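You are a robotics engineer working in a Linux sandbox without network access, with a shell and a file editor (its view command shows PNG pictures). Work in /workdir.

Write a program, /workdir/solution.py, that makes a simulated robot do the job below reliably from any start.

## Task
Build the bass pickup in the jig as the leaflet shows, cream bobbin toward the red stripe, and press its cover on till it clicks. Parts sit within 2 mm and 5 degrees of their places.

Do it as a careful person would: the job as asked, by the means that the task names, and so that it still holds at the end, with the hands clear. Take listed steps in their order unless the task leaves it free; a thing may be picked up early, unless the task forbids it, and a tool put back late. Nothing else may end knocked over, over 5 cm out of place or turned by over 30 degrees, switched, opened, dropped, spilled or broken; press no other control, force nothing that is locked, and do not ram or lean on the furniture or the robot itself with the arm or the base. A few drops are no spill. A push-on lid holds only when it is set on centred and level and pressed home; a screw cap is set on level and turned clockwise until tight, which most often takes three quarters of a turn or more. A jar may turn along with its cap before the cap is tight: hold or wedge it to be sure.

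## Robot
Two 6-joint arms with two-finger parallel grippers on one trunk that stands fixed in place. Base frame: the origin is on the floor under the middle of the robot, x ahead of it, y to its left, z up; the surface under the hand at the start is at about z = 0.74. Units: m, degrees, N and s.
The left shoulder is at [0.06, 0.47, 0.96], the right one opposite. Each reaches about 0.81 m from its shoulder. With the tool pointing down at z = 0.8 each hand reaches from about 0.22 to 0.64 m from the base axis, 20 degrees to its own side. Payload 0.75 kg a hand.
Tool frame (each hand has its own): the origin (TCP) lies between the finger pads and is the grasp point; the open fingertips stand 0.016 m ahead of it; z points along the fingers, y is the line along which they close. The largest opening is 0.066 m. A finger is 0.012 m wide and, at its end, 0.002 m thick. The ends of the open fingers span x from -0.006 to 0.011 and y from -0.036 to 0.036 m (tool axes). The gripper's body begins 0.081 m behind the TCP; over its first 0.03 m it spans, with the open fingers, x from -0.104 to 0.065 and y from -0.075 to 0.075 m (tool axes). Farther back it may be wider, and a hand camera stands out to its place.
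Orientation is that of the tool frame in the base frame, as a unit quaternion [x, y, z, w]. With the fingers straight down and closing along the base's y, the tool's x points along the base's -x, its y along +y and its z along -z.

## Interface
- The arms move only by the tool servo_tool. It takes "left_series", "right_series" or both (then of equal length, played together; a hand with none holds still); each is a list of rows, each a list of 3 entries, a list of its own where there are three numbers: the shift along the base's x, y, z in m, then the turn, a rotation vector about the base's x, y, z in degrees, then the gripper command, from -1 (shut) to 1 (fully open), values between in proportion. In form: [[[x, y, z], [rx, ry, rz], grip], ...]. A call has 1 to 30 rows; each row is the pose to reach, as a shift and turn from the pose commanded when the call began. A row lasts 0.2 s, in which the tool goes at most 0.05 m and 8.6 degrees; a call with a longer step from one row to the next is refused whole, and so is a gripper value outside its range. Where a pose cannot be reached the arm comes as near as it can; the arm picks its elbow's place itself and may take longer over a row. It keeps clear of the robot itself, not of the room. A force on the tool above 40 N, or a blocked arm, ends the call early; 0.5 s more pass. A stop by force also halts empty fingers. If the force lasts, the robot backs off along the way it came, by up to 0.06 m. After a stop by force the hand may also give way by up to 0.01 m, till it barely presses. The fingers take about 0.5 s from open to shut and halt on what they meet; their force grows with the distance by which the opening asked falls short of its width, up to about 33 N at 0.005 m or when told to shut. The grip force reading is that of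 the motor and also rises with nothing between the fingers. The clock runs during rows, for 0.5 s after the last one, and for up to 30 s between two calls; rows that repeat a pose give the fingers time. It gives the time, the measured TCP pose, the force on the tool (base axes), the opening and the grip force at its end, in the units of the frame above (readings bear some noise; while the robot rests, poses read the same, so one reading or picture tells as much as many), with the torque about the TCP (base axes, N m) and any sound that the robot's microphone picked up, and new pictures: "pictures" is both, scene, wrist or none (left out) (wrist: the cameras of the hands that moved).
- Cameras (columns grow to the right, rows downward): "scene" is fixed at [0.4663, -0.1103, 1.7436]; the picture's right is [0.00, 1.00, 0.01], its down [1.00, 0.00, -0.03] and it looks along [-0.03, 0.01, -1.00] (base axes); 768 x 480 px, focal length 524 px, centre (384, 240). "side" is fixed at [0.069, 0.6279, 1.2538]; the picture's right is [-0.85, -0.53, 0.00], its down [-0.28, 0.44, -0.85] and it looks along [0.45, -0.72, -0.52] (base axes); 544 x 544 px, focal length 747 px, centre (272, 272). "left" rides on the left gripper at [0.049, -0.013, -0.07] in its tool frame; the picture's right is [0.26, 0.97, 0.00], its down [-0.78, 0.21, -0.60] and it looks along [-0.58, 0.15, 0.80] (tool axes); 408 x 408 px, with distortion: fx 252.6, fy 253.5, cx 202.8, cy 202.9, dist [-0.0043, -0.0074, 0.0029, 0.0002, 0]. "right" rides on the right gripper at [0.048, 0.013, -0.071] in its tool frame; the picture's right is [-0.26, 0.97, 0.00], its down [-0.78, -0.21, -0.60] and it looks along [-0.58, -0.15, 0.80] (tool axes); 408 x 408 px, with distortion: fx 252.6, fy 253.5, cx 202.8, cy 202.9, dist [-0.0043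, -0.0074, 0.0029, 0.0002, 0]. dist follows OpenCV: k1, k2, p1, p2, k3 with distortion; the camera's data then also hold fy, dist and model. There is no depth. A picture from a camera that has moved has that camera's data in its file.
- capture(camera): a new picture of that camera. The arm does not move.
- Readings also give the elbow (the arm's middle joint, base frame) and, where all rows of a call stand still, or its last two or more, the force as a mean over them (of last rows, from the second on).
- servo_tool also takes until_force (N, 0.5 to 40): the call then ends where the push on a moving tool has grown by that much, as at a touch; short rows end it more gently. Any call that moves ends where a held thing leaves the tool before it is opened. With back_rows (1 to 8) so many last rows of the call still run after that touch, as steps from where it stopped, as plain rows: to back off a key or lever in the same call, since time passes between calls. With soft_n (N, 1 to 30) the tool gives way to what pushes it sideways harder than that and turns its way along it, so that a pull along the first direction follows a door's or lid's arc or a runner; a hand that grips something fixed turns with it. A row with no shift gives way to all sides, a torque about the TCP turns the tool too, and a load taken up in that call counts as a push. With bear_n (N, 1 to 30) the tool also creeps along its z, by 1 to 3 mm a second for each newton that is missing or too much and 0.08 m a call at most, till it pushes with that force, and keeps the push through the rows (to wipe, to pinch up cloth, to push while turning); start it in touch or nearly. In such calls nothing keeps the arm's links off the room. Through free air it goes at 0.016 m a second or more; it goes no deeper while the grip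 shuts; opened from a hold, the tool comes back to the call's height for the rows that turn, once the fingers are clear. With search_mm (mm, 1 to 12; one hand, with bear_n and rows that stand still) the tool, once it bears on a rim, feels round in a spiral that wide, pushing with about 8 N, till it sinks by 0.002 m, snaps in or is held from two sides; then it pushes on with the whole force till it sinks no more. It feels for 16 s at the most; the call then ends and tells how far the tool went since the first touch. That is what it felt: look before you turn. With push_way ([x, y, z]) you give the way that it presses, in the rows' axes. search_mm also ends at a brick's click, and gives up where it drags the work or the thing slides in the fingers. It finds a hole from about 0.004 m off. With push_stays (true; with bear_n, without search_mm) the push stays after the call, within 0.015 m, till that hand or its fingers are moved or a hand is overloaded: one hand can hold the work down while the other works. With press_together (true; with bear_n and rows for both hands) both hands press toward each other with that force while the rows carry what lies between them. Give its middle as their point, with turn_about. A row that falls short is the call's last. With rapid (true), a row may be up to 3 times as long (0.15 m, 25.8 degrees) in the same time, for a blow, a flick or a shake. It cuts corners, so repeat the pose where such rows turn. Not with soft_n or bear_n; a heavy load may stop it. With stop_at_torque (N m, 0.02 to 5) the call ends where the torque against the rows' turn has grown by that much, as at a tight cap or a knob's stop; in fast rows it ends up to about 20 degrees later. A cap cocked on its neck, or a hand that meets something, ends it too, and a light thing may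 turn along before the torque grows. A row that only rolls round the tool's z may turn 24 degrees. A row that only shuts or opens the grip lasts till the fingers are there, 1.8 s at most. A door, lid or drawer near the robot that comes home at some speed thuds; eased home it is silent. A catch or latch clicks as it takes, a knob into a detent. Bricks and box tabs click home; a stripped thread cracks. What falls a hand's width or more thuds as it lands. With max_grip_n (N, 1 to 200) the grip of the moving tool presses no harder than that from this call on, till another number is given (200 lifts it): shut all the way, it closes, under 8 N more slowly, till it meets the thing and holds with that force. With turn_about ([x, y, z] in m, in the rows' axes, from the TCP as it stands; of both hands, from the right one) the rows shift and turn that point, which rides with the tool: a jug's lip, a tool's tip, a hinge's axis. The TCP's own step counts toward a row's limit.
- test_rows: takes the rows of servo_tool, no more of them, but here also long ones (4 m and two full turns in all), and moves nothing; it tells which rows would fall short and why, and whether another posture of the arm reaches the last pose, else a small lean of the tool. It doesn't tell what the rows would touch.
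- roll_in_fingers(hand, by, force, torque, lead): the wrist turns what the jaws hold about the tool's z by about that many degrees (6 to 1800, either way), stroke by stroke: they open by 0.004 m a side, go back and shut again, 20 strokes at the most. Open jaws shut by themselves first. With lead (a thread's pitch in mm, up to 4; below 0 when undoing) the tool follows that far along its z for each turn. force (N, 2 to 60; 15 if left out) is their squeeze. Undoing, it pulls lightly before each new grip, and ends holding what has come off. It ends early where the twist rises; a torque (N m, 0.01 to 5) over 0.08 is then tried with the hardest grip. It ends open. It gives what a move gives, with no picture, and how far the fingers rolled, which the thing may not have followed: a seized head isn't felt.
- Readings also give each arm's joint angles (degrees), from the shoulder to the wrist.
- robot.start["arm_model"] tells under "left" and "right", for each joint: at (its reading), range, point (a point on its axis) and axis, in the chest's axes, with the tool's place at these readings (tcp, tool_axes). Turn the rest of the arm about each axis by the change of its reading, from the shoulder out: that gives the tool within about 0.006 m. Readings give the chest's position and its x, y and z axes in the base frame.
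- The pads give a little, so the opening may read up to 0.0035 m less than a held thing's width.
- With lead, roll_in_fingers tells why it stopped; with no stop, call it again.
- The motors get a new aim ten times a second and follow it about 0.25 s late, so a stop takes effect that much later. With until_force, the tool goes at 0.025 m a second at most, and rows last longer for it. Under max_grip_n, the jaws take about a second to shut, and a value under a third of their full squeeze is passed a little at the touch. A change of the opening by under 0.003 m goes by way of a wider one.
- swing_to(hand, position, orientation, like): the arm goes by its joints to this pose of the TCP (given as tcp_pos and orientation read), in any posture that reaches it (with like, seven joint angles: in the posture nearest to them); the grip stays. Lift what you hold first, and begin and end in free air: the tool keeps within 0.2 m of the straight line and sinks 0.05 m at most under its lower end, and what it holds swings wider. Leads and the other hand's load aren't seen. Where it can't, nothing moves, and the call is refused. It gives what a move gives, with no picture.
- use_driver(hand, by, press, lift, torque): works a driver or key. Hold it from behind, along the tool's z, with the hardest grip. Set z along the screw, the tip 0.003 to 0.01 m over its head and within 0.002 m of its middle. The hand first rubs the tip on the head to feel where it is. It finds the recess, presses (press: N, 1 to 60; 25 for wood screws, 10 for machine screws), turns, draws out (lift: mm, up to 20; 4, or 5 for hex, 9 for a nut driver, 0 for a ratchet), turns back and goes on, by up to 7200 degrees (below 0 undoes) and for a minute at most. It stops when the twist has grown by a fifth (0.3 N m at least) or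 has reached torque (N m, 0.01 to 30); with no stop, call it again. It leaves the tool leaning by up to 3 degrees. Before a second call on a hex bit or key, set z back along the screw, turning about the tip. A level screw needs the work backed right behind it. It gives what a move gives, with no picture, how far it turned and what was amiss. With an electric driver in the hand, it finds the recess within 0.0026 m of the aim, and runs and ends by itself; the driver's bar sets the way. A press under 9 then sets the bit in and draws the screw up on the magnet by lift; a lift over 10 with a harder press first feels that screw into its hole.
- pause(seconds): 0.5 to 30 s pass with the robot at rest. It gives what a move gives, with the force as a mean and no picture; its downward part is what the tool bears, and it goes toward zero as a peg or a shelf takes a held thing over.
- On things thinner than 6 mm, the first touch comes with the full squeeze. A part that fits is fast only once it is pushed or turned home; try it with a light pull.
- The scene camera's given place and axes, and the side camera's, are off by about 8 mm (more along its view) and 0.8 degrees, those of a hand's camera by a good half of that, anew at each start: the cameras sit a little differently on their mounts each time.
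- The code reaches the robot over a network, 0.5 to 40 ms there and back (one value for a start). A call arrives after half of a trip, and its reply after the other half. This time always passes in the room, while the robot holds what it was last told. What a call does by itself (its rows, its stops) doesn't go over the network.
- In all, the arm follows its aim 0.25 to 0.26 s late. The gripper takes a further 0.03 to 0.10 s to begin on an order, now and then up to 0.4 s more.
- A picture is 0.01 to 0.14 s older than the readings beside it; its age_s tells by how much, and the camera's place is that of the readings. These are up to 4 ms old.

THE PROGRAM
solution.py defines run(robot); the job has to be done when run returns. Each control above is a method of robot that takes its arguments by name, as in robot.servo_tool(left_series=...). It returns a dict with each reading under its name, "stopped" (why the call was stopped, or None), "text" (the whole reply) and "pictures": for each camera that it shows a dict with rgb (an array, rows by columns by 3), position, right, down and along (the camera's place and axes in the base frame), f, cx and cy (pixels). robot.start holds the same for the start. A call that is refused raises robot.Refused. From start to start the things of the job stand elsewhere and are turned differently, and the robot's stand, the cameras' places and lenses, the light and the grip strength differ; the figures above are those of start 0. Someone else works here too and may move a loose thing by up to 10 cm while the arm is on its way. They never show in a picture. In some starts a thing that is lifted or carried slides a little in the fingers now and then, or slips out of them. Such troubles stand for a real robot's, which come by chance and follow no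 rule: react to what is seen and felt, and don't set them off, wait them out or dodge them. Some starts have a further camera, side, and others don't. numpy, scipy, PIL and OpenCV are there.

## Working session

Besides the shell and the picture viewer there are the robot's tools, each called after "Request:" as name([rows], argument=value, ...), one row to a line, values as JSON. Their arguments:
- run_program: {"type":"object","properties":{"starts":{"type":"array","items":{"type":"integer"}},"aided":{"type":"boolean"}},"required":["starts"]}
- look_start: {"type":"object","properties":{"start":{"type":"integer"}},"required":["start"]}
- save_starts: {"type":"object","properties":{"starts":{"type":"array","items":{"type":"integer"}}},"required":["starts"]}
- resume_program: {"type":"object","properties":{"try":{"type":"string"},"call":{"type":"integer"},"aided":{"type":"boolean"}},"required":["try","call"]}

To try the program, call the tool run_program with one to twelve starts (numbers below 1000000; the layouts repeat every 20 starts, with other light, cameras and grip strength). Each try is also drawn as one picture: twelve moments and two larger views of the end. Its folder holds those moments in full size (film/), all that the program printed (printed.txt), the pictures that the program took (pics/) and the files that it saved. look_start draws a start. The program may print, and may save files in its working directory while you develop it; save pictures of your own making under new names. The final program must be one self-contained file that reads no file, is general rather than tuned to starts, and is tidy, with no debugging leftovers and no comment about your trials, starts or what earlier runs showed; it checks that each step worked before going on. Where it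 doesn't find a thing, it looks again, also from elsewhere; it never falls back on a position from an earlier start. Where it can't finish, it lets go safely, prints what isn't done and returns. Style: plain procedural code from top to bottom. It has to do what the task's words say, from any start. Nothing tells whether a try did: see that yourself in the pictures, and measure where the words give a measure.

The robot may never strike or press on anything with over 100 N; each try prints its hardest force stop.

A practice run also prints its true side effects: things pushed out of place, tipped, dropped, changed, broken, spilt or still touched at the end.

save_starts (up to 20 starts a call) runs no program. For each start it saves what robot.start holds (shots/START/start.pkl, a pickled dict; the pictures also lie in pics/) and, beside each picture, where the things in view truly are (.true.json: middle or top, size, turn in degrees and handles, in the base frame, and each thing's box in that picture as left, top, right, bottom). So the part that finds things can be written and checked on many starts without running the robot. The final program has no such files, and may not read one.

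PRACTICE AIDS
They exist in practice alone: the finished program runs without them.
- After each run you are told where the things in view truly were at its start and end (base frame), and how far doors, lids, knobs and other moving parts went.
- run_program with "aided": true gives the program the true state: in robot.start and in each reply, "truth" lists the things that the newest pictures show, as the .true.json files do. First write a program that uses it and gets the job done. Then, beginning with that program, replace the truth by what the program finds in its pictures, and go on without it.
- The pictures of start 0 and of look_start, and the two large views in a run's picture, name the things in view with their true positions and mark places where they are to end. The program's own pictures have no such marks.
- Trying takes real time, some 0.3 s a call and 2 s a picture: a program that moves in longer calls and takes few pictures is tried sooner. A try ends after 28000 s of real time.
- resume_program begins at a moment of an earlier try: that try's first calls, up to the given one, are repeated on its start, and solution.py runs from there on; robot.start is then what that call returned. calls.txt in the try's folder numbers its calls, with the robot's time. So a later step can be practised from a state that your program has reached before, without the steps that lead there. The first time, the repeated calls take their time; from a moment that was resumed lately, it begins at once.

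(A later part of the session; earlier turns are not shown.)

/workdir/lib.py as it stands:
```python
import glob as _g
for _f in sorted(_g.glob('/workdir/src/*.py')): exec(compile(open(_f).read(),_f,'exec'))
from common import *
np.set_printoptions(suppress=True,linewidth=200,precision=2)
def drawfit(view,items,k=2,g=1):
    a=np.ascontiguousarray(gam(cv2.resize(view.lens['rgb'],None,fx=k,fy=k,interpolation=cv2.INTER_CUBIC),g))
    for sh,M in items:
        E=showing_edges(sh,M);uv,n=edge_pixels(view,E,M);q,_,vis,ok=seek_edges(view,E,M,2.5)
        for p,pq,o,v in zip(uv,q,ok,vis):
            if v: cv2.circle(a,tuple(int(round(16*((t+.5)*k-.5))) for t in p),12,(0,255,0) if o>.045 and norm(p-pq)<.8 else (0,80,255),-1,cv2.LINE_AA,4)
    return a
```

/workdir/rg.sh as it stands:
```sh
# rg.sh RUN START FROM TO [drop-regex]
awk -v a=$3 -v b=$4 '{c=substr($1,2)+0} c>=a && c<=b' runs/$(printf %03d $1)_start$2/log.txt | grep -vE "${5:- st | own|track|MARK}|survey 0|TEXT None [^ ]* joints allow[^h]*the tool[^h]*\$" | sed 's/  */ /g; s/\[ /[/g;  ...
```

Request:
run_program(starts=[80,83,84,86,87,88,90,91,94,96,97,98])

```text
start 80: the program ran to its end; ended at 1231 s after 966 calls; force stops 0; side effects: none; picture: runs/033_start80/film.png
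truly, at the start (base frame, m): pickup base plate middle [0.39, -0.328, 0.762], turned 75.0 degrees; ferrite bar middle [0.463, -0.335, 0.757], turned -86.0 degrees; spacer strip middle [0.498, -0.332, 0.757], turned -86.0 degrees; spacer strip middle [0.529, -0.33, 0.757], turned -86.0 degrees; cream bobbin middle [0.507, 0.081, 0.746], turned 109.0 degrees; gold pole piece middle [0.607, -0.018, 0.752], turned 19.0 degrees; gold pole piece middle [0.438, -0.043, 0.752], turned 79.0 degrees; gold pole piece middle [0.351, 0.21, 0.752], turned -38.0 degrees; gold pole piece middle [0.457, 0.002, 0.752], turned 164.0 degrees; gold pole piece middle [0.41, -0.056, 0.752], turned 173.0 degrees; black bobbin middle [0.578, 0.096, 0.746], turned 87.0 degrees; silver pole piece middle [0.432, 0.267, 0.752], turned 112.0 degrees; silver pole piece middle [0.481, 0.222, 0.752], turned -19.0 degrees; silver pole piece middle [0.34, 0.241, 0.752], turned -109.0 degrees; silver pole piece middle [0.39, 0.014, 0.752], turned -129.0 degrees; silver pole piece middle [0.529, 0.243, 0.752], turned 61.0 degrees
truly, at the end (base frame, m): pickup base plate middle [0.528, -0.09, 0.766], turned 90.0 degrees; ferrite bar middle [0.528, -0.089, 0.763], turned -90.0 degrees; spacer strip middle [0.509, -0.09, 0.763], turned -90.0 degrees; spacer strip middle [0.546, -0.09, 0.763], turned -90.0 degrees; cream bobbin middle [0.517, -0.09, 0.773], turned 90.0 degrees; gold pole piece middle [0.517, -0.073, 0.772], turned 80.0 degrees; gold pole piece middle [0.517, -0.124, 0.772], turned 168.0 degrees; gold pole piece middle [0.516, -0.056, 0.772], turned -161.0 degrees; gold pole piece middle [0.517, -0.107, 0.772], turned 145.0 degrees; gold pole piece middle [0.517, -0.09, 0.772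], turned -38.0 degrees; black bobbin middle [0.538, -0.09, 0.773], turned 90.0 degrees; silver pole piece middle [0.538, -0.073, 0.772], turned -112.0 degrees; silver pole piece middle [0.539, -0.107, 0.772], turned 163.0 degrees; silver pole piece middle [0.538, -0.056, 0.772], turned -81.0 degrees; silver pole piece middle [0.539, -0.124, 0.772], turned 141.0 degrees; silver pole piece middle [0.539, -0.09, 0.772], turned -88.0 degrees
The pickup is built, and its cover has clicked on.

start 83: the program ran to its end; ended at 1162 s after 976 calls; force stops 0; side effects: none; picture: runs/033_start83/film.png
truly, at the start (base frame, m): pickup base plate middle [0.395, -0.305, 0.762], turned -81.0 degrees; ferrite bar middle [0.456, -0.295, 0.757], turned -81.0 degrees; spacer strip middle [0.491, -0.29, 0.757], turned -81.0 degrees; spacer strip middle [0.522, -0.285, 0.757], turned -81.0 degrees; cream bobbin middle [0.471, 0.057, 0.746], turned -16.0 degrees; gold pole piece middle [0.568, 0.022, 0.752], turned -80.0 degrees; gold pole piece middle [0.29, -0.12, 0.752], turned -165.0 degrees; gold pole piece middle [0.446, 0.183, 0.752], turned 165.0 degrees; gold pole piece middle [0.305, -0.04, 0.752], turned -30.0 degrees; gold pole piece middle [0.439, 0.105, 0.752], turned -60.0 degrees; black bobbin middle [0.549, 0.211, 0.746], turned 44.0 degrees; silver pole piece middle [0.564, 0.116, 0.752], turned -106.0 degrees; silver pole piece middle [0.296, 0.152, 0.752], turned -92.0 degrees; silver pole piece middle [0.45, 0.21, 0.752], turned 36.0 degrees; silver pole piece middle [0.282, 0.049, 0.752], turned -101.0 degrees; silver pole piece middle [0.369, -0.041, 0.752], turned 35.0 degrees
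truly, at the end (base frame, m): pickup base plate middle [0.478, -0.089, 0.766], turned 90.0 degrees; ferrite bar middle [0.477, -0.09, 0.763], turned -90.0 degrees; spacer strip middle [0.459, -0.09, 0.763], turned -90.0 degrees; spacer strip middle [0.496, -0.089, 0.763], turned -90.0 degrees; cream bobbin middle [0.466, -0.089, 0.773], turned -90.0 degrees; gold pole piece middle [0.466, -0.123, 0.772], turned -66.0 degrees; gold pole piece middle [0.466, -0.09, 0.772], turned -6.0 degrees; gold pole piece middle [0.466, -0.055, 0.772], turned -108.0 degrees; gold pole piece middle [0.467, -0.106, 0.772], turned 92.0 degrees; gold pole piece middle [0.466, -0.072, 0.772], turned 29.0 degrees; black bobbin middle [0.488, -0.089, 0.773], turned 90.0 degrees; silver pole piece middle [0.488, -0.106, 0.772], turned -75.0 degrees; silver pole piece middle [0.489, -0.055, 0.772], turned -122.0 degrees; silver pole piece middle [0.488, -0.072, 0.772], turned 82.0 degrees; silver pole piece middle [0.489, -0.089, 0.772], turned -85.0 degrees; silver pole piece middle [0.488, -0.123, 0.772], turned -174.0 degrees
Trying again: the black bobbin isn't where it was.
The pickup is built, and its cover has clicked on.

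start 84: the program ran to its end; ended at 1098 s after 921 calls; force stops 0; side effects: none; picture: runs/033_start84/film.png
truly, at the start (base frame, m): pickup base plate middle [0.426, -0.308, 0.762], turned -101.0 degrees; ferrite bar middle [0.487, -0.32, 0.757], turned -101.0 degrees; spacer strip middle [0.521, -0.327, 0.757], turned -101.0 degrees; spacer strip middle [0.552, -0.332, 0.757], turned -101.0 degrees; cream bobbin middle [0.346, -0.267, 0.746], turned -105.0 degrees; gold pole piece middle [0.469, -0.033, 0.752], turned 6.0 degrees; gold pole piece middle [0.484, 0.016, 0.752], turned -84.0 degrees; gold pole piece middle [0.309, 0.206, 0.752], turned 75.0 degrees; gold pole piece middle [0.385, 0.213, 0.752], turned -109.0 degrees; gold pole piece middle [0.393, -0.08, 0.752], turned -8.0 degrees; black bobbin middle [0.486, 0.132, 0.746], turned 170.0 degrees; silver pole piece middle [0.329, -0.165, 0.752], turned 50.0 degrees; silver pole piece middle [0.366, -0.063, 0.752], turned -123.0 degrees; silver pole piece middle [0.289, -0.175, 0.752], turned 143.0 degrees; silver pole piece middle [0.292, 0.023, 0.752], turned 40.0 degrees; silver pole piece middle [0.531, -0.036, 0.752], turned 8.0 degrees
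truly, at the end (base frame, m): pickup base plate middle [0.477, -0.14, 0.766], turned -90.0 degrees; ferrite bar middle [0.477, -0.14, 0.763], turned -90.0 degrees; spacer strip middle [0.496, -0.14, 0.763], turned -90.0 degrees; spacer strip middle [0.459, -0.14, 0.763], turned -90.0 degrees; cream bobbin middle [0.467, -0.139, 0.773], turned 90.0 degrees; gold pole piece middle [0.466, -0.157, 0.772], turned 127.0 degrees; gold pole piece middle [0.466, -0.14, 0.772], turned -54.0 degrees; gold pole piece middle [0.466, -0.105, 0.772], turned -167.0 degrees; gold pole piece middle [0.466, -0.122, 0.772], turned 180.0 degrees; gold pole piece middle [0.466, -0.174, 0.772], turned 128.0 degrees; black bobbin middle [0.488, -0.14, 0.773], turned 90.0 degrees; silver pole piece middle [0.488, -0.14, 0.772], turned 159.0 degrees; silver pole piece middle [0.488, -0.156, 0.772], turned 27.0 degrees; silver pole piece middle [0.488, -0.105, 0.772], turned 53.0 degrees; silver pole piece middle [0.488, -0.123, 0.772], turned -93.0 degrees; silver pole piece middle [0.488, -0.174, 0.772], turned -38.0 degrees
The pickup is built, and its cover has clicked on.

start 86: the program ran to its end; ended at 1140 s after 968 calls; force stops 0; side effects: none; picture: runs/033_start86/film.png
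truly, at the start (base frame, m): pickup base plate middle [0.372, -0.07, 0.748], turned -95.0 degrees; ferrite bar middle [0.483, -0.249, 0.757], turned -96.0 degrees; spacer strip middle [0.518, -0.253, 0.757], turned -96.0 degrees; spacer strip middle [0.549, -0.257, 0.757], turned -96.0 degrees; cream bobbin middle [0.517, 0.202, 0.746], turned -78.0 degrees; gold pole piece middle [0.379, 0.251, 0.752], turned -137.0 degrees; gold pole piece middle [0.294, 0.221, 0.752], turned -68.0 degrees; gold pole piece middle [0.548, -0.127, 0.752], turned 180.0 degrees; gold pole piece middle [0.418, 0.228, 0.752], turned -87.0 degrees; gold pole piece middle [0.551, 0.03, 0.752], turned -30.0 degrees; black bobbin middle [0.564, -0.041, 0.746], turned 87.0 degrees; silver pole piece middle [0.48, 0.004, 0.752], turned -162.0 degrees; silver pole piece middle [0.374, -0.174, 0.752], turned 94.0 degrees; silver pole piece middle [0.292, -0.059, 0.752], turned -44.0 degrees; silver pole piece middle [0.333, -0.215, 0.752], turned -40.0 degrees; silver pole piece middle [0.359, 0.005, 0.752], turned -50.0 degrees
truly, at the end (base frame, m): pickup base plate middle [0.477, -0.09, 0.766], turned -90.0 degrees; ferrite bar middle [0.477, -0.09, 0.763], turned 90.0 degrees; spacer strip middle [0.496, -0.089, 0.763], turned 90.0 degrees; spacer strip middle [0.459, -0.089, 0.763], turned 90.0 degrees; cream bobbin middle [0.466, -0.09, 0.773], turned -90.0 degrees; gold pole piece middle [0.466, -0.073, 0.772], turned -91.0 degrees; gold pole piece middle [0.466, -0.056, 0.772], turned -41.0 degrees; gold pole piece middle [0.466, -0.124, 0.772], turned 14.0 degrees; gold pole piece middle [0.466, -0.09, 0.772], turned -13.0 degrees; gold pole piece middle [0.466, -0.107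, 0.772], turned 3.0 degrees; black bobbin middle [0.488, -0.09, 0.773], turned 90.0 degrees; silver pole piece middle [0.489, -0.124, 0.772], turned 168.0 degrees; silver pole piece middle [0.488, -0.107, 0.772], turned 147.0 degrees; silver pole piece middle [0.488, -0.056, 0.772], turned -43.0 degrees; silver pole piece middle [0.488, -0.073, 0.772], turned 5.0 degrees; silver pole piece middle [0.488, -0.09, 0.772], turned -20.0 degrees
Trying again: the right arm stopped in row 6 (right hand): the held thing left the tool.
The pickup is built, and its cover has clicked on.

start 87: the program ran to its end; ended at 1675 s after 1207 calls; force stops 0; side effects: none; picture: runs/033_start87/film.png
truly, at the start (base frame, m): pickup base plate middle [0.394, -0.363, 0.762], turned -80.0 degrees; ferrite bar middle [0.455, -0.352, 0.757], turned -80.0 degrees; spacer strip middle [0.49, -0.346, 0.757], turned -80.0 degrees; spacer strip middle [0.52, -0.341, 0.757], turned -80.0 degrees; cream bobbin middle [0.644, 0.172, 0.746], turned 56.0 degrees; gold pole piece middle [0.435, -0.046, 0.752], turned -76.0 degrees; gold pole piece middle [0.392, 0.185, 0.752], turned 57.0 degrees; gold pole piece middle [0.536, 0.13, 0.752], turned -138.0 degrees; gold pole piece middle [0.558, -0.268, 0.752], turned -23.0 degrees; gold pole piece middle [0.525, 0.034, 0.752], turned 128.0 degrees; black bobbin middle [0.429, -0.221, 0.746], turned 89.0 degrees; silver pole piece middle [0.348, 0.159, 0.752], turned -19.0 degrees; silver pole piece middle [0.559, -0.031, 0.752], turned -33.0 degrees; silver pole piece middle [0.436, -0.1, 0.752], turned 66.0 degrees; silver pole piece middle [0.384, -0.113, 0.752], turned -131.0 degrees; silver pole piece middle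 [0.483, -0.028, 0.752], turned -69.0 degrees
truly, at the end (base frame, m): pickup base plate middle [0.527, -0.14, 0.766], turned -90.0 degrees; ferrite bar middle [0.526, -0.14, 0.763], turned 90.0 degrees; spacer strip middle [0.508, -0.14, 0.763], turned 90.0 degrees; spacer strip middle [0.545, -0.14, 0.763], turned 90.0 degrees; cream bobbin middle [0.515, -0.139, 0.773], turned -90.0 degrees; gold pole piece middle [0.435, -0.046, 0.752], turned -76.0 degrees; gold pole piece middle [0.392, 0.185, 0.752], turned 57.0 degrees; gold pole piece middle [0.536, 0.13, 0.752], turned -138.0 degrees; gold pole piece middle [0.558, -0.268, 0.752], turned -23.0 degrees; gold pole piece middle [0.525, 0.034, 0.752], turned 128.0 degrees; black bobbin middle [0.537, -0.139, 0.773], turned 90.0 degrees; silver pole piece middle [0.537, -0.123, 0.772], turned -24.0 degrees; silver pole piece middle [0.537, -0.173, 0.772], turned -93.0 degrees; silver pole piece middle [0.383, -0.022, 0.745], turned 121.0 degrees; silver pole piece middle [0.537, -0.14, 0.772], turned -132.0 degrees; silver pole piece middle [0.537, -0.157, 0.772], turned -172.0 degrees
Trying again: the right arm stopped in row 7 (right hand): the held thing left the tool.
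Trying again: the silver pole isn't where it was.
Trying again: no hand can get at the silver pole.
Trying again: no hand can get at the silver pole.
Trying again: no hand can get at the silver pole.
Trying again: no hand can get at the silver pole.
Trying again: no hand can get at the silver pole.
Trying again: no hand can get at the silver pole.
Trying again: no hand can get at the silver pole.
Trying again: no hand can get at the silver pole.
Trying again: no hand can get at the silver pole.
Trying again: no hand can get at the silver pole.
Trying again: no hand can get at the silver pole.
Trying again: no hand can get at the silver pole.
Giving up: the silver pole couldn't be put in. Not done: silver pole, gold pole, gold pole, gold pole, gold pole, gold pole, cover

start 88: the program ran to its end; ended at 1168 s after 940 calls; force stops 0; side effects: none; picture: runs/033_start88/film.png
truly, at the start (base frame, m): pickup base plate middle [0.399, -0.167, 0.748], turned -63.0 degrees; ferrite bar middle [0.388, -0.309, 0.757], turned -82.0 degrees; spacer strip middle [0.422, -0.305, 0.757], turned -82.0 degrees; spacer strip middle [0.453, -0.3, 0.757], turned -82.0 degrees; cream bobbin middle [0.555, -0.071, 0.746], turned -102.0 degrees; gold pole piece middle [0.287, -0.071, 0.752], turned 87.0 degrees; gold pole piece middle [0.387, -0.082, 0.752], turned 41.0 degrees; gold pole piece middle [0.392, -0.049, 0.752], turned 81.0 degrees; gold pole piece middle [0.561, 0.019, 0.752], turned -175.0 degrees; gold pole piece middle [0.438, 0.116, 0.752], turned -66.0 degrees; black bobbin middle [0.513, 0.164, 0.746], turned 9.0 degrees; silver pole piece middle [0.447, 0.056, 0.752], turned -71.0 degrees; silver pole piece middle [0.349, -0.05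, 0.752], turned -173.0 degrees; silver pole piece middle [0.567, 0.104, 0.752], turned -171.0 degrees; silver pole piece middle [0.305, -0.031, 0.752], turned -6.0 degrees; silver pole piece middle [0.393, 0.211, 0.745], turned 0.0 degrees
truly, at the end (base frame, m): pickup base plate middle [0.477, -0.09, 0.766], turned 90.0 degrees; ferrite bar middle [0.477, -0.09, 0.763], turned 90.0 degrees; spacer strip middle [0.459, -0.09, 0.763], turned 90.0 degrees; spacer strip middle [0.496, -0.09, 0.763], turned 90.0 degrees; cream bobbin middle [0.466, -0.09, 0.773], turned -90.0 degrees; gold pole piece middle [0.466, -0.073, 0.772], turned 102.0 degrees; gold pole piece middle [0.466, -0.124, 0.772], turned 73.0 degrees; gold pole piece middle [0.466, -0.107, 0.772], turned 111.0 degrees; gold pole piece middle [0.466, -0.09, 0.772], turned -159.0 degrees; gold pole piece middle [0.466, -0.056, 0.772], turned 12.0 degrees; black bobbin middle [0.488, -0.091, 0.773], turned -90.0 degrees; silver pole piece middle [0.488, -0.108, 0.772], turned -177.0 degrees; silver pole piece middle [0.488, -0.124, 0.772], turned 158.0 degrees; silver pole piece middle [0.488, -0.073, 0.772], turned -170.0 degrees; silver pole piece middle [0.488, -0.091, 0.772], turned 159.0 degrees; silver pole piece middle [0.488, -0.057, 0.772], turned -144.0 degrees
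Trying again: the cream bobbin doesn't sit right.
The pickup is built, and its cover has clicked on.

start 90: the program ran to its end; ended at 1071 s after 850 calls; force stops 0; side effects: none; picture: runs/033_start90/film.png
truly, at the start (base frame, m): pickup base plate middle [0.547, -0.113, 0.748], turned 89.0 degrees; ferrite bar middle [0.455, -0.276, 0.757], turned -76.0 degrees; spacer strip middle [0.489, -0.267, 0.757], turned -76.0 degrees; spacer strip middle [0.519, -0.26, 0.757], turned -76.0 degrees; cream bobbin middle [0.585, 0.273, 0.746], turned 137.0 degrees; gold pole piece middle [0.529, 0.085, 0.752], turned 5.0 degrees; gold pole piece middle [0.346, 0.314, 0.752], turned 5.0 degrees; gold pole piece middle [0.318, 0.274, 0.752], turned -13.0 degrees; gold pole piece middle [0.388, -0.016, 0.752], turned -81.0 degrees; gold pole piece middle [0.428, 0.104, 0.752], turned -88.0 degrees; black bobbin middle [0.495, 0.149, 0.746], turned -34.0 degrees; silver pole piece middle [0.453, 0.211, 0.752], turned -3.0 degrees; silver pole piece middle [0.291, 0.071, 0.752], turned -47.0 degrees; silver pole piece middle [0.488, 0.217, 0.752], turned 178.0 degrees; silver pole piece middle [0.405, 0.034, 0.752], turned -150.0 degrees; silver pole piece middle [0.392, 0.275, 0.752], turned 110.0 degrees
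truly, at the end (base frame, m): pickup base plate middle [0.477, -0.04, 0.766], turned 90.0 degrees; ferrite bar middle [0.477, -0.04, 0.763], turned 90.0 degrees; spacer strip middle [0.459, -0.04, 0.763], turned 90.0 degrees; spacer strip middle [0.496, -0.039, 0.763], turned 90.0 degrees; cream bobbin middle [0.466, -0.04, 0.773], turned 90.0 degrees; gold pole piece middle [0.466, -0.057, 0.772], turned 35.0 degrees; gold pole piece middle [0.466, -0.006, 0.772], turned 38.0 degrees; gold pole piece middle [0.466, -0.023, 0.772], turned -162.0 degrees; gold pole piece middle [0.466, -0.074, 0.772], turned 37.0 degrees; gold pole piece middle [0.467, -0.04, 0.772], turned 15.0 degrees; black bobbin middle [0.488, -0.04, 0.773], turned -90.0 degrees; silver pole piece middle [0.488, -0.04, 0.772], turned -81.0 degrees; silver pole piece middle [0.488, -0.057, 0.772], turned -124.0 degrees; silver pole piece middle [0.488, -0.023, 0.772], turned -121.0 degrees; silver pole piece middle [0.488, -0.074, 0.772], turned -135.0 degrees; silver pole piece middle [0.489, -0.006, 0.772], turned 141.0 degrees
The pickup is built, and its cover has clicked on.

start 91: the program ran to its end; ended at 1187 s after 1029 calls; force stops 0; side effects: none; picture: runs/033_start91/film.png
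truly, at the start (base frame, m): pickup base plate middle [0.362, -0.019, 0.748], turned 96.0 degrees; ferrite bar middle [0.384, -0.278, 0.757], turned -111.0 degrees; spacer strip middle [0.416, -0.291, 0.757], turned -111.0 degrees; spacer strip middle [0.445, -0.302, 0.757], turned -111.0 degrees; cream bobbin middle [0.469, 0.122, 0.746], turned -80.0 degrees; gold pole piece middle [0.572, 0.252, 0.752], turned -122.0 degrees; gold pole piece middle [0.532, -0.032, 0.752], turned -26.0 degrees; gold pole piece middle [0.551, 0.099, 0.752], turned 78.0 degrees; gold pole piece middle [0.525, 0.192, 0.752], turned -17.0 degrees; gold pole piece middle [0.396, 0.057, 0.752], turned -171.0 degrees; black bobbin middle [0.312, 0.022, 0.746], turned 92.0 degrees; silver pole piece middle [0.298, -0.126, 0.752], turned -48.0 degrees; silver pole piece middle [0.427, 0.145, 0.752], turned -58.0 degrees; silver pole piece middle [0.444, 0.216, 0.752], turned -35.0 degrees; silver pole piece middle [0.42, 0.284, 0.752], turned 63.0 degrees; silver pole piece middle [0.296, 0.202, 0.752], turned 107.0 degrees
truly, at the end (base frame, m): pickup base plate middle [0.477, -0.039, 0.766], turned -90.0 degrees; ferrite bar middle [0.477, -0.039, 0.763], turned 90.0 degrees; spacer strip middle [0.496, -0.04, 0.763], turned 90.0 degrees; spacer strip middle [0.459, -0.04, 0.763], turned 90.0 degrees; cream bobbin middle [0.466, -0.04, 0.773], turned -90.0 degrees; gold pole piece middle [0.466, -0.006, 0.772], turned -91.0 degrees; gold pole piece middle [0.466, -0.074, 0.772], turned 94.0 degrees; gold pole piece middle [0.466, -0.04, 0.772], turned 33.0 degrees; gold pole piece middle [0.466, -0.023, 0.772], turned -90.0 degrees; gold pole piece middle [0.466, -0.057,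 0.772], turned 143.0 degrees; black bobbin middle [0.488, -0.04, 0.773], turned 90.0 degrees; silver pole piece middle [0.488, -0.057, 0.772], turned 55.0 degrees; silver pole piece middle [0.488, -0.074, 0.772], turned 16.0 degrees; silver pole piece middle [0.489, -0.04, 0.772], turned 14.0 degrees; silver pole piece middle [0.489, -0.006, 0.772], turned 93.0 degrees; silver pole piece middle [0.488, -0.023, 0.772], turned 0.0 degrees
Trying again: the base plate isn't where it was.
The pickup is built, and its cover has clicked on.

start 94: the program ran to its end; ended at 981 s after 804 calls; force stops 0; side effects: none; picture: runs/033_start94/film.png
truly, at the start (base frame, m): pickup base plate middle [0.335, -0.03, 0.748], turned -20.0 degrees; ferrite bar middle [0.387, -0.27, 0.757], turned -64.0 degrees; spacer strip middle [0.419, -0.255, 0.757], turned -64.0 degrees; spacer strip middle [0.447, -0.241, 0.757], turned -64.0 degrees; cream bobbin middle [0.516, 0.273, 0.746], turned -170.0 degrees; gold pole piece middle [0.397, 0.036, 0.752], turned 2.0 degrees; gold pole piece middle [0.429, 0.183, 0.752], turned 60.0 degrees; gold pole piece middle [0.672, 0.24, 0.752], turned -106.0 degrees; gold pole piece middle [0.375, -0.144, 0.752], turned -172.0 degrees; gold pole piece middle [0.549, -0.013, 0.752], turned 71.0 degrees; black bobbin middle [0.531, 0.13, 0.746], turned 76.0 degrees; silver pole piece middle [0.498, 0.215, 0.752], turned -130.0 degrees; silver pole piece middle [0.412, -0.035, 0.752], turned 40.0 degrees; silver pole piece middle [0.444, 0.307, 0.752], turned 43.0 degrees; silver pole piece middle [0.35, -0.1, 0.752], turned 101.0 degrees; silver pole piece middle [0.438, 0.087, 0.752], turned 120.0 degrees
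truly, at the end (base frame, m): pickup base plate middle [0.477, -0.04, 0.766], turned 90.0 degrees; ferrite bar middle [0.478, -0.04, 0.763], turned -90.0 degrees; spacer strip middle [0.459, -0.04, 0.763], turned -90.0 degrees; spacer strip middle [0.496, -0.04, 0.763], turned -90.0 degrees; cream bobbin middle [0.466, -0.04, 0.773], turned -90.0 degrees; gold pole piece middle [0.466, -0.057, 0.772], turned 2.0 degrees; gold pole piece middle [0.466, -0.023, 0.772], turned -166.0 degrees; gold pole piece middle [0.467, -0.006, 0.772], turned -129.0 degrees; gold pole piece middle [0.466, -0.04, 0.772], turned -113.0 degrees; gold pole piece middle [0.466, -0.074, 0.772], turned 173.0 degrees; black bobbin middle [0.488, -0.04, 0.773], turned 90.0 degrees; silver pole piece middle [0.488, -0.023, 0.772], turned -58.0 degrees; silver pole piece middle [0.488, -0.074, 0.772], turned 65.0 degrees; silver pole piece middle [0.488, -0.006, 0.772], turned 133.0 degrees; silver pole piece middle [0.488, -0.04, 0.772], turned -90.0 degrees; silver pole piece middle [0.489, -0.057, 0.772], turned 37.0 degrees
The pickup is built, and its cover has clicked on.

start 96: the program ran to its end; ended at 1245 s after 984 calls; force stops 0; side effects: none; picture: runs/033_start96/film.png
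truly, at the start (base frame, m): pickup base plate middle [0.421, -0.436, 0.748], turned -173.0 degrees; ferrite bar middle [0.455, -0.34, 0.757], turned -93.0 degrees; spacer strip middle [0.49, -0.342, 0.757], turned -93.0 degrees; spacer strip middle [0.521, -0.343, 0.757], turned -93.0 degrees; cream bobbin middle [0.57, 0.092, 0.746], turned -176.0 degrees; gold pole piece middle [0.604, -0.119, 0.752], turned -152.0 degrees; gold pole piece middle [0.407, -0.176, 0.752], turned 90.0 degrees; gold pole piece middle [0.59, 0.152, 0.752], turned -99.0 degrees; gold pole piece middle [0.339, 0.192, 0.752], turned -142.0 degrees; gold pole piece middle [0.468, -0.253, 0.752], turned -161.0 degrees; black bobbin middle [0.399, -0.109, 0.746], turned 138.0 degrees; silver pole piece middle [0.416, -0.262, 0.752], turned 89.0 degrees; silver pole piece middle [0.477, 0.163, 0.752], turned -59.0 degrees; silver pole piece middle [0.343, 0.163, 0.752], turned -83.0 degrees; silver pole piece middle [0.434, -0.198, 0.752], turned -75.0 degrees; silver pole piece middle [0.609, -0.243, 0.752], turned 124.0 degrees
truly, at the end (base frame, m): pickup base plate middle [0.527, -0.139, 0.766], turned 90.0 degrees; ferrite bar middle [0.527, -0.139, 0.763], turned 90.0 degrees; spacer strip middle [0.509, -0.14, 0.763], turned 90.0 degrees; spacer strip middle [0.546, -0.14, 0.763], turned 90.0 degrees; cream bobbin middle [0.516, -0.14, 0.773], turned -90.0 degrees; gold pole piece middle [0.516, -0.174, 0.772], turned 133.0 degrees; gold pole piece middle [0.516, -0.157, 0.772], turned 136.0 degrees; gold pole piece middle [0.516, -0.123, 0.772], turned 44.0 degrees; gold pole piece middle [0.517, -0.106, 0.772], turned -127.0 degrees; gold pole piece middle [0.516, -0.14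, 0.772], turned -175.0 degrees; black bobbin middle [0.538, -0.14, 0.773], turned -90.0 degrees; silver pole piece middle [0.539, -0.14, 0.772], turned -167.0 degrees; silver pole piece middle [0.539, -0.123, 0.772], turned -13.0 degrees; silver pole piece middle [0.538, -0.106, 0.772], turned 167.0 degrees; silver pole piece middle [0.538, -0.173, 0.772], turned 75.0 degrees; silver pole piece middle [0.538, -0.157, 0.772], turned 2.0 degrees
Trying again: the base plate isn't where it was.
The pickup is built, and its cover has clicked on.

start 97: the program ran to its end; ended at 1871 s after 1747 calls; force stops 0; side effects: none; picture: runs/033_start97/film.png
truly, at the start (base frame, m): pickup base plate middle [0.35, -0.243, 0.748], turned -93.0 degrees; ferrite bar middle [0.466, -0.345, 0.757], turned -87.0 degrees; spacer strip middle [0.501, -0.343, 0.757], turned -87.0 degrees; spacer strip middle [0.532, -0.342, 0.757], turned -87.0 degrees; cream bobbin middle [0.457, 0.041, 0.746], turned 89.0 degrees; gold pole piece middle [0.379, -0.16, 0.752], turned 132.0 degrees; gold pole piece middle [0.446, 0.15, 0.752], turned -128.0 degrees; gold pole piece middle [0.4, -0.087, 0.752], turned 159.0 degrees; gold pole piece middle [0.408, -0.048, 0.752], turned -140.0 degrees; gold pole piece middle [0.564, 0.006, 0.752], turned 124.0 degrees; black bobbin middle [0.504, 0.035, 0.746], turned 86.0 degrees; silver pole piece middle [0.592, 0.101, 0.752], turned 146.0 degrees; silver pole piece middle [0.568, -0.151, 0.752], turned -31.0 degrees; silver pole piece middle [0.294, -0.01, 0.752], turned -103.0 degrees; silver pole piece middle [0.313, -0.095, 0.752], turned -175.0 degrees; silver pole piece middle [0.427, -0.134, 0.752], turned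 -108.0 degrees
truly, at the end (base frame, m): pickup base plate middle [0.477, -0.14, 0.766], turned -90.0 degrees; ferrite bar middle [0.477, -0.14, 0.763], turned -90.0 degrees; spacer strip middle [0.495, -0.14, 0.763], turned -90.0 degrees; spacer strip middle [0.458, -0.141, 0.763], turned -90.0 degrees; cream bobbin middle [0.465, -0.141, 0.773], turned 90.0 degrees; gold pole piece middle [0.465, -0.158, 0.772], turned -21.0 degrees; gold pole piece middle [0.446, 0.15, 0.752], turned -128.0 degrees; gold pole piece middle [0.466, -0.175, 0.772], turned -113.0 degrees; gold pole piece middle [0.387, -0.179, 0.745], turned 89.0 degrees; gold pole piece middle [0.303, -0.028, 0.752], turned 170.0 degrees; black bobbin middle [0.488, -0.14, 0.773], turned 90.0 degrees; silver pole piece middle [0.487, -0.106, 0.772], turned 167.0 degrees; silver pole piece middle [0.488, -0.157, 0.772], turned 103.0 degrees; silver pole piece middle [0.488, -0.123, 0.772], turned 110.0 degrees; silver pole piece middle [0.488, -0.14, 0.772], turned -175.0 degrees; silver pole piece middle [0.488, -0.174, 0.772], turned -153.0 degrees
Trying again: the gold pole doesn't show in its place.
Trying again: the gold pole doesn't go into its place.
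Trying again: the gold pole doesn't go into its place.
Trying again: the gold pole doesn't go into its place.
Trying again: the gold pole doesn't go into its place.
Trying again: the gold pole doesn't go into its place.
Trying again: the gold pole doesn't go into its place.
Trying again: the gold pole doesn't go into its place.
Trying again: the gold pole doesn't go into its place.
Trying again: the gold pole doesn't go into its place.
Trying again: the gold pole doesn't show in its place.
Trying again: the gold pole doesn't go into its place.
Giving up: the gold pole couldn't be put in. Not done: gold pole, gold pole, gold pole, gold pole, cover

start 98: the program ran to its end; ended at 1598 s after 1274 calls; force stops 0; side effects: none; picture: runs/033_start98/film.png
truly, at the start (base frame, m): pickup base plate middle [0.318, 0.007, 0.748], turned -74.0 degrees; ferrite bar middle [0.448, -0.209, 0.757], turned -83.0 degrees; spacer strip middle [0.482, -0.205, 0.757], turned -83.0 degrees; spacer strip middle [0.513, -0.201, 0.757], turned -83.0 degrees; cream bobbin middle [0.293, -0.082, 0.746], turned -83.0 degrees; gold pole piece middle [0.372, -0.096, 0.752], turned -62.0 degrees; gold pole piece middle [0.443, 0.125, 0.752], turned 109.0 degrees; gold pole piece middle [0.285, 0.188, 0.752], turned 105.0 degrees; gold pole piece middle [0.499, 0.094, 0.752], turned 112.0 degrees; gold pole piece middle [0.435, 0.169, 0.752], turned 50.0 degrees; black bobbin middle [0.516, 0.285, 0.746], turned 174.0 degrees; silver pole piece middle [0.395, 0.029, 0.752], turned -170.0 degrees; silver pole piece middle [0.413, 0.084, 0.752], turned 84.0 degrees; silver pole piece middle [0.527, -0.044, 0.752], turned -7.0 degrees; silver pole piece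 middle [0.455, 0.241, 0.752], turned -58.0 degrees; silver pole piece middle [0.298, 0.089, 0.752], turned -137.0 degrees
truly, at the end (base frame, m): pickup base plate middle [0.477, -0.04, 0.766], turned -90.0 degrees; ferrite bar middle [0.477, -0.04, 0.763], turned 90.0 degrees; spacer strip middle [0.459, -0.04, 0.763], turned 90.0 degrees; spacer strip middle [0.496, -0.039, 0.763], turned 90.0 degrees; cream bobbin middle [0.467, -0.04, 0.773], turned 90.0 degrees; gold pole piece middle [0.466, -0.006, 0.772], turned -138.0 degrees; gold pole piece middle [0.466, -0.057, 0.772], turned 53.0 degrees; gold pole piece middle [0.466, -0.023, 0.772], turned -104.0 degrees; gold pole piece middle [0.466, -0.074, 0.772], turned 64.0 degrees; gold pole piece middle [0.466, -0.04, 0.772], turned 169.0 degrees; black bobbin middle [0.488, -0.04, 0.773], turned 90.0 degrees; silver pole piece middle [0.488, -0.057, 0.772], turned 168.0 degrees; silver pole piece middle [0.488, -0.04, 0.772], turned 39.0 degrees; silver pole piece middle [0.488, -0.074, 0.772], turned 87.0 degrees; silver pole piece middle [0.488, -0.006, 0.772], turned 12.0 degrees; silver pole piece middle [0.488, -0.023, 0.772], turned -180.0 degrees
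Trying again: the base plate isn't where it was.
Trying again: the right arm stopped in row 1 (right hand): the held thing left the tool.
Trying again: the gold pole isn't where it was.
Trying again: the gold pole isn't where it was.
The pickup is built, and its cover has clicked on.
```

```bash
cd /workdir && cp -r src src_033 && python st.py 033 1100
```

```text
033_start80 | 86 baR -0.5 | 131 feR -0.8 | 175 spR -0.2 | 211 spR -0.1 | 248 blL> | 272 blR -0.1 | 317 crL> | 342 crR -0.9 (1.8,0.9) | 387 siR -1.5 | 432 siL> | 455 siR -0.3 | 500 siL> | 526 siR -0.0 | 570 siL> | 594 siR -0.2 | 631 siL -2.4 | 668 goR -0.3 | 710 goR -1.1 | 759 goR -1.6 (1.9,0.0) | 807 goR -1.0 | 853 goL -1.6 | 894 coR w12.8 -1.7 (1.4,1.7) *snap press | 966
033_start83 | 87 baR -0.5 | 135 feR -0.2 | 174 spR -1.0 | 223 spR -0.3 | 259 blL !gone {blac0.64} | 304 blL> | 329 blR -0.1 | 378 crL -0.2 | 422 siR -2.2 | 465 siL 9.7 -0.1 | 542 siR -0.0 | 578 siL -1.1 | 636 siR -0.4 | 677 goL -2.4 | 718 goR -2.1 | 765 goR -2.2 | 799 goL -1.0 | 848 goL -2.5 | 912 coR -0.1 (0.3,1.8) *snap press | 976
033_start84 | 75 baR -0.9 | 114 feR -0.4 | 158 spR w1.4 1.0 | 209 spR w6.7 0.6 | 256 blL> | 288 blR -0.2 | 329 crR -0.0 | 366 siR 8.4 -0.4 | 418 siR -0.0 | 458 siR -2.7 | 492 siR -0.0 {silv-0.93} | 551 siR -0.5 | 606 goR -1.3 | 656 goR -0.3 | 699 goR -0.5 | 745 goL -2.9 | 781 goL -0.4 | 824 coR> LEAF7.5 LEAF-0.9 | 853 coR -0.8 (0.9,2.3) *snap press | 921
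033_start86 | 80 baR -0.5 | 117 feR -0.9 | 157 spR -0.4 | 217 spR 0.1 | 261 blR LEAF7.7 !slip {} | 326 blR -0.1 | 367 crL -0.2 | 413 siR -0.3 | 467 siR -0.4 | 505 siR -3.1 | 564 siR -1.5 | 601 siR -3.7 | 644 goR -3.2 | 679 goL -0.1 | 729 goL -0.9 | 797 goL -2.5 | 845 goL -0.9 | 890 coR -0.0 (0.1,1.9) *snap press | 968
033_start87 | 76 baR -0.9 | 116 feR -1.2 | 166 spR -0.5 | 211 spR -0.1 | 258 blR -0.2 | 305 crL> | 332 crR !slip {} | 396 crR -0.9 (1.5,1.0) | 430 siR 5.7 -0.8 | 488 siR !gone {silv-0.90 silv-0.89 silv-0.89 Lsilv-0.88} | 531 siR -3.7 | 583 siR -2.2 | 628 siR -1.5 {Lsilv-0.78} !noplan {Lsilv0.87} {Lsilv-0.74} !noplan {Lsilv-0.87} {Lsilv-0.73} !noplan {Lsilv0.82} {Lsilv-0.77} !noplan {Lsilv0.85} {Lsilv-0.77} !noplan {rack-0.92 Lsilv0.85} {Lsilv-0.75} !noplan {rack-0.93 Lsilv-0.82} {Lsilv-0.79} !noplan {Lsilv-0.84} {Lsilv-0.78} !noplan {Lsilv0.87} {Lsilv-0.78} !noplan {Lsilv-0.85} {Lsilv-0.77} !noplan {Lsilv-0.85} {Lsilv-0.73} !noplan {Lsilv-0.87} {Lsilv-0.78} !noplan | 1207
033_start88 | 84 baR -0.9 | 125 feR -1.0 | 165 spR -0.5 | 206 spR -0.4 | 248 blL 0.3 | 308 crR -0.4 (0.8,6.0) press !sit | 373 crR -0.6 | 410 siR -0.2 | 455 siR -0.7 | 502 siR -0.9 | 543 siL -1.2 {Lsilv-0.81} | 591 siL | 612 siR -0.7 | 656 goR 8.1 -4.7 | 716 goR -2.2 | 759 goL -0.9 | 798 goR -1.6 | 834 goL -1.2 | 878 coR -0.4 (0.4,1.8) *snap press | 940
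033_start90 | 89 baR -0.6 | 133 feR w1.7 -1.5 | 172 spR -0.0 | 206 spR -0.4 | 242 blL 0.4 | 291 crL -0.0 | 327 siR -0.0 | 371 siR 9.9 -0.7 | 419 siL -4.0 | 466 siL -1.7 | 496 siL -2.9 | 532 goR -0.7 | 567 goL -1.7 | 625 goL -1.3 | 659 goL 9.1 -5.5 | 732 goL -1.6 | 779 coR -2.3 (0.9,2.4) *snap press | 850
033_start91 | 80 baR !gone {} | 125 baR -0.5 | 169 feR 0.2 (0.7,2.2) | 221 spR 0.1 | 260 spR -0.2 | 307 blR -0.4 | 363 crL -0.1 | 400 siL 7.5 -1.5 | 466 siR -0.2 | 529 siL -3.3 | 586 siL 7.7 -0.3 | 642 siL -0.2 | 695 goR -2.2 | 733 goR -1.6 | 784 goL -3.7 | 859 goL -5.1 | 903 goL -1.0 | 946 coR -1.4 (0.8,1.8) *snap press | 1029
033_start94 | 81 baR -1.4 | 121 feR -1.3 | 161 spR -0.2 | 202 spR -0.6 | 237 blL -0.1 | 282 crL -0.1 (0.8,1.8) | 320 siR -1.7 | 356 siR -1.3 | 398 siR -2.9 | 427 siL -0.5 | 464 siL -0.7 | 511 goR -2.7 | 572 goR -1.2 | 611 goR -5.1 | 645 goL -0.3 | 692 goL -1.4 | 738 coR -2.2 (0.6,2.0) *snap press | 804
033_start96 | 72 baR !gone {} | 116 baR -0.7 | 151 feR -0.9 | 202 spR -0.9 | 240 spR -0.2 | 282 blR -0.0 | 326 crL> | 352 crR -0.7 | 393 siR -1.2 | 435 siR -2.2 | 470 siR -0.8 | 515 siL> | 541 siR -0.3 | 582 siR -0.9 | 639 goR -1.2 | 681 goR -0.0 | 738 goR -2.2 | 784 goL> | 808 goR -1.2 {gold-0.91} | 870 goR -0.5 | 913 coR -1.6 (0.6,2.2) *snap press | 984
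033_start97 | 74 baR -0.8 | 119 feR -2.1 | 152 spR -0.0 | 190 spR 0.3 | 226 blR -0.1 | 270 crR -0.0 (1.3,0.5) | 311 siR -2.0 | 360 siR -2.8 | 393 siR -1.5 | 436 siR 7.0 -1.7 | 497 siL -4.6 | 554 goR -2.6 | 613 goR -3.1 !notseated {gold-0.95 gold-0.92 gold-0.84 Lgold18.60} | 704 goR 11.7 10.6 !nogo | 787 goR 12.1 10.3 !nogo {gold-0.94 gold-0.89 gold-0.89 gold14.62} | 900 goR 9.1 7.3 !nogo | 959 goR 6.5 4.7 !nogo | 1027 goR 7.3 4.8 !nogo {rack-0.90 gold-0.94 gold-0.93 gold-0.92 Lgold18.64} | 1165 goR 8.0 7.2 !nogo | 1252 goR 8.6 7.3 !nogo | 1326 goR 7.0 6.3 !nogo {rack-0.88 gold-0.93 gold-0.92 gold-0.92 Lgold18.64} | 1462 goR 11.8 8.2 !nogo | 1521 goR 2.3 2.3 !notseated {rack-0.88 gold-0.95 gold-0.93 Lgold18.65 Lgold18.64} | 1640 goR 9.8 8.3 !nogo | 1747
033_start98 | 76 baR !gone {base-0.88} | 119 baR -0.5 | 155 feR -0.1 (0.6,1.9) | 200 spR w4.0 3.7 0.6 | 264 spR w2.3 -0.7 | 314 blL -0.0 | 366 crR !slip {Lcrea-0.85} | 431 crR | 459 crR -0.1 | 506 siR -0.0 | 550 siR -2.7 | 613 siL 7.7 -0.2 | 689 siR -2.5 (1.4,0.0) | 728 siL -2.2 | 784 goR !gone {gold-0.94 gold-0.89 gold-0.86 gold-0.82 Lgold-0.71} | 828 goL 8.7 -5.2 | 892 goL -0.1 | 944 goL -1.5 | 998 goL -1.5 {Lgold-0.68} | 1061 goR> | 1081 goR !gone {Lgold-0.67} {Lgold-0.51} | 1133 goR | 1159 goR -1.8 | 1208 coR -2.0 (0.8,2.2) *snap press | 1274
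```

```bash
cd /workdir && W=190 ./rg.sh 33 97 550 790 ' st |MARK|glide|spotted'; ls runs/033_start97 | head -20
```

```text
554 #187 track 383/456 [0.02 0.2 0.24 -0.37 0.14 0.02]
554 own base plate 33 51 [-0.03 -0.07 -0.01]
554 own black bobbin 55 67 [0.21 0.24 0.17]
554 own cream bobbin 163 164 [0 0.06 0.03]
554 #188 seated silver pole 30/48 [0.73 -0.12 0 0. 0 -0.]
554 result 0.7406063667741032 0.0020133326371762133 False
554 plan gold pole 0.8 right [-3. -5. 29. 10. 6. -120.] [473. -175. 760. 0 0 90.] True
558 #189 locate gold pole 30/30 [-0.11 0.91 -0.01 0 0 -0.]
572 gripped 8.3 27.1 [0.03 -0.32 0.88 -0.23 -0.32 -0.]
575 #190 fresh gold pole 10/11 [0.23 0.18 0 0. 0 0.]
578 slide [0.03 -0.03 0.02 0 0. 0.]
578 #191 hold gold pole 8/9 [0.03 -0.03 0.02 0 0. 0.]
578 #192 track 265/297 [-0.59 0.63 0.53 -0.04 -0.01 0.03]
578 own base plate 20 30 [0. 0 -0.02]
578 own black bobbin 44 45 [0.12 0.03 0.05]
578 own cream bobbin 127 128 [-0.02 0.03 -0.02]
585 slide [0.01 -0.01 -0.11 0 0. 0.]
585 #193 hold gold pole 9/9 [0.01 -0.01 -0.11 0 0. 0.]
585 #194 track 244/266 [0.08 -0.09 0.34 -0.05 0.01 0.]
585 own base plate 23 28 [0. 0 0.01]
585 own black bobbin 42 44 [0.03 0.03 0.03]
585 own cream bobbin 112 112 [-0.03 0.04 -0.02]
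607 peck 19 11.8 -2.6 [1.03 0.88 -9.21 0.43 -0.73 0.15]
613 #195 track 237/304 [-0.23 0.55 0.42 -0.29 -0.17 0.01]
613 own base plate 18 25 [0. -0.09 -0.07]
613 own black bobbin 56 67 [-0.02 -0.15 -0.04]
613 own cream bobbin 108 114 [-0.02 0.11 -0.12]
613 #196 seated gold pole 31/48 [0.2 -0.53 0 0 0 0.]
613 result 0.5685915056720234 0.0026331849818525955 False
613 plan gold pole 0.5 right [-6. 0 29. -16. 0 179.] [472. -159. 760. 0 0. -150.] True
618 #197 locate gold pole 30/30 [-0.19 0.17 0 0 0 -0.]
631 gripped 8.3 27.1 [-0.38 0.76 0.56 0.18 -0.35 -0.18]
634 #198 fresh gold pole 8/9 [0.13 -0.06 0 0 0. 0.]
638 slide [0.05 0.03 -0.27 0 0 0.]
638 #199 hold gold pole 8/9 [0.05 0.03 -0.27 0 0 0.]
638 #200 track 219/310 [-0.44 -0.16 0 -0.23 0.04 -0.04]
638 own base plate 21 35 [0.02 -0.01 -0.04]
638 own cream bobbin 112 117 [0. 0.1 -0.08]
641 slide [0.04 0.06 -0.05 0 0 0.]
641 #201 hold gold pole 8/9 [0.04 0.06 -0.05 0 0 0.]
641 #202 track 184/274 [-0.01 -0.17 0.26 -0.21 -0.07 0.04]
641 own base plate 21 35 [-0.01 -0.03 -0.02]
641 own cream bobbin 92 97 [0.02 0.05 -0.06]
658 peck 19 11.2 -3.1 [0.5 0.61 -8.15 0.28 -0.5 0.15]
664 #203 track 237/300 [-0.39 -0.08 -0.14 -0.01 0 -0.27]
664 own base plate 29 32 [-0.01 0.06 -0.02]
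664 own black bobbin 44 63 [-0.15 0.05 0.08]
664 own cream bobbin 57 67 [-0.09 -0.06 0.14]
664 #204 seated gold pole 20/48 [-0.37 1.43 0 0. 0 0.]
664 TROUBLE the gold pole doesn't show in its place
704 survey gold-0(454,149,-0):0.95 gold-0(571,5,-0):0.92 gold-0(415,-49,-0):0.84 Lgold18(453,-124,90):0.60
704 plan gold pole 0.7 right [-6. 0 29. -16. 0 179.] [472. -160. 760. 0 0 -90.] True
709 #217 locate gold pole 28/30 [0.36 0.5 0 0 0 -0.]
719 gripped 8.1 27.1 [-0.3 -0.59 0.08 -0.14 -0.21 -0.15]
722 #218 fresh gold pole 8/9 [0.16 -0.35 0 0 0 0.]
725 slide [0. -0.02 0 0. 0 0.]
725 #219 hold gold pole 7/8 [0. -0.02 0 0. 0 0.]
725 #220 track 189/231 [0.28 -0.29 0.07 -0.08 -0.13 0.2]
725 own base plate 20 35 [0.03 0.09 -0.03]
725 own black bobbin 24 32 [-0.11 0.06 -0.03]
725 own cream bobbin 49 53 [0.01 -0.08 0.1]
729 slide [0.02 -0.01 0.02 0 0. 0.]
729 #221 hold gold pole 6/9 [0.02 -0.01 0.02 0 0. 0.]
729 #222 track 185/223 [-0.23 -0.02 0.15 -0.01 -0.13 0.05]
729 own base plate 28 34 [0.03 0.07 -0.02]
729 own black bobbin 23 32 [-0.1 0.03 -0.03]
729 own cream bobbin 45 52 [0 0.02 0.08]
750 peck 19 11.1 11.7 [-0.55 -0.5 -22.81 0.12 0.02 -0.04]
754 slide [0.02 0 0.11 0 0 0.]
754 #223 hold gold pole 6/9 [0.02 0 0.11 0 0 0.]
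754 #224 track 166/215 [-0.01 -0.17 0.13 -0.21 -0.06 -0.02]
754 own base plate 27 33 [0. 0.06 -0.01]
754 own black bobbin 24 33 [-0.08 0.03 -0.03]
754 own cream bobbin 34 49 [-0.08 0.35 -0.2]
776 peck 19 11.2 10.6 [-1.02 -0.14 -21.85 -0.39 0.07 -0.02]
777 TROUBLE the gold pole doesn't go into its place
787 plan gold pole 0.6 right [6. 2. 29. -1. 10. 15.] [472. -160. 760. 0 0 75.] True
calls.txt
film
film.png
log.txt
pics
printed.txt
solution.py
state1027.pkl
state1165.pkl
state119.pkl
state1252.pkl
state1326.pkl
state1462.pkl
state152.pkl
state1521.pkl
state1640.pkl
state1747.pkl
state190.pkl
state226.pkl
state270.pkl
```

```bash
cd /workdir && cat sv.py | head -30; cat src/dbg.py 2>/dev/null | head -90 || cat dbg.py
```

```text
# sv.py RUN START 'regex or a-b or n,n' cols scale [crop x0,y0,x1,y1]
from lib import *
import sys,re
def views(run,s,upto=1e9):
    out={}
    cache={}
    for n,tag,lens,pose,hid,items,tr in rlog(run,s,'views.pkl'):
        if n>upto: break
        if id(lens) not in cache: cache[id(lens)]=make_view(lens)
        v=SimpleNamespace(**vars(cache[id(lens)]));v.pose=pose;v.hidden=np.unpackbits(hid)[:v.hidden.size].reshape(v.hidden.shape);v.tag=tag;v.truth,v.joints,v.hand,v.reply=tr
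        v.items=[(SimpleNamespace(edges=e.astype(float),size=sz,round=r),M) for e,sz,r,M in items];out[n]=v
    return out
if __name__=='__main__':
    a=sys.argv[3];V=views(int(sys.argv[1]),sys.argv[2],max(map(int,re.findall(r'[0-9]+',a)),default=1e9));k=float(sys.argv[5])
    if re.fullmatch(r'[\d,-]+',a): ns=[n for p in a.split(',') for n in range(int(p.split('-')[0]),int(p.split('-')[-1])+1) if n in V]
    else: ns=[n for n in V if re.match(a,V[n].tag)]
    x0,y0,x1,y1=[int(k*int(t)) for t in (sys.argv[6] if len(sys.argv)>6 else '0,0,408,408').split(',')]
    ims=[]
    for n in ns:
        v=V[n];im=drawfit(v,v.items,k,.75)
        ims.append((im if im.shape[0]==im.shape[1] else cv2.resize(im,(int(408*k),)*2,interpolation=cv2.INTER_AREA))[y0:y1,x0:x1])
    sheet('a',ims,int(sys.argv[4]),1,[f'{n} {V[n].tag}' for n in ns])
```

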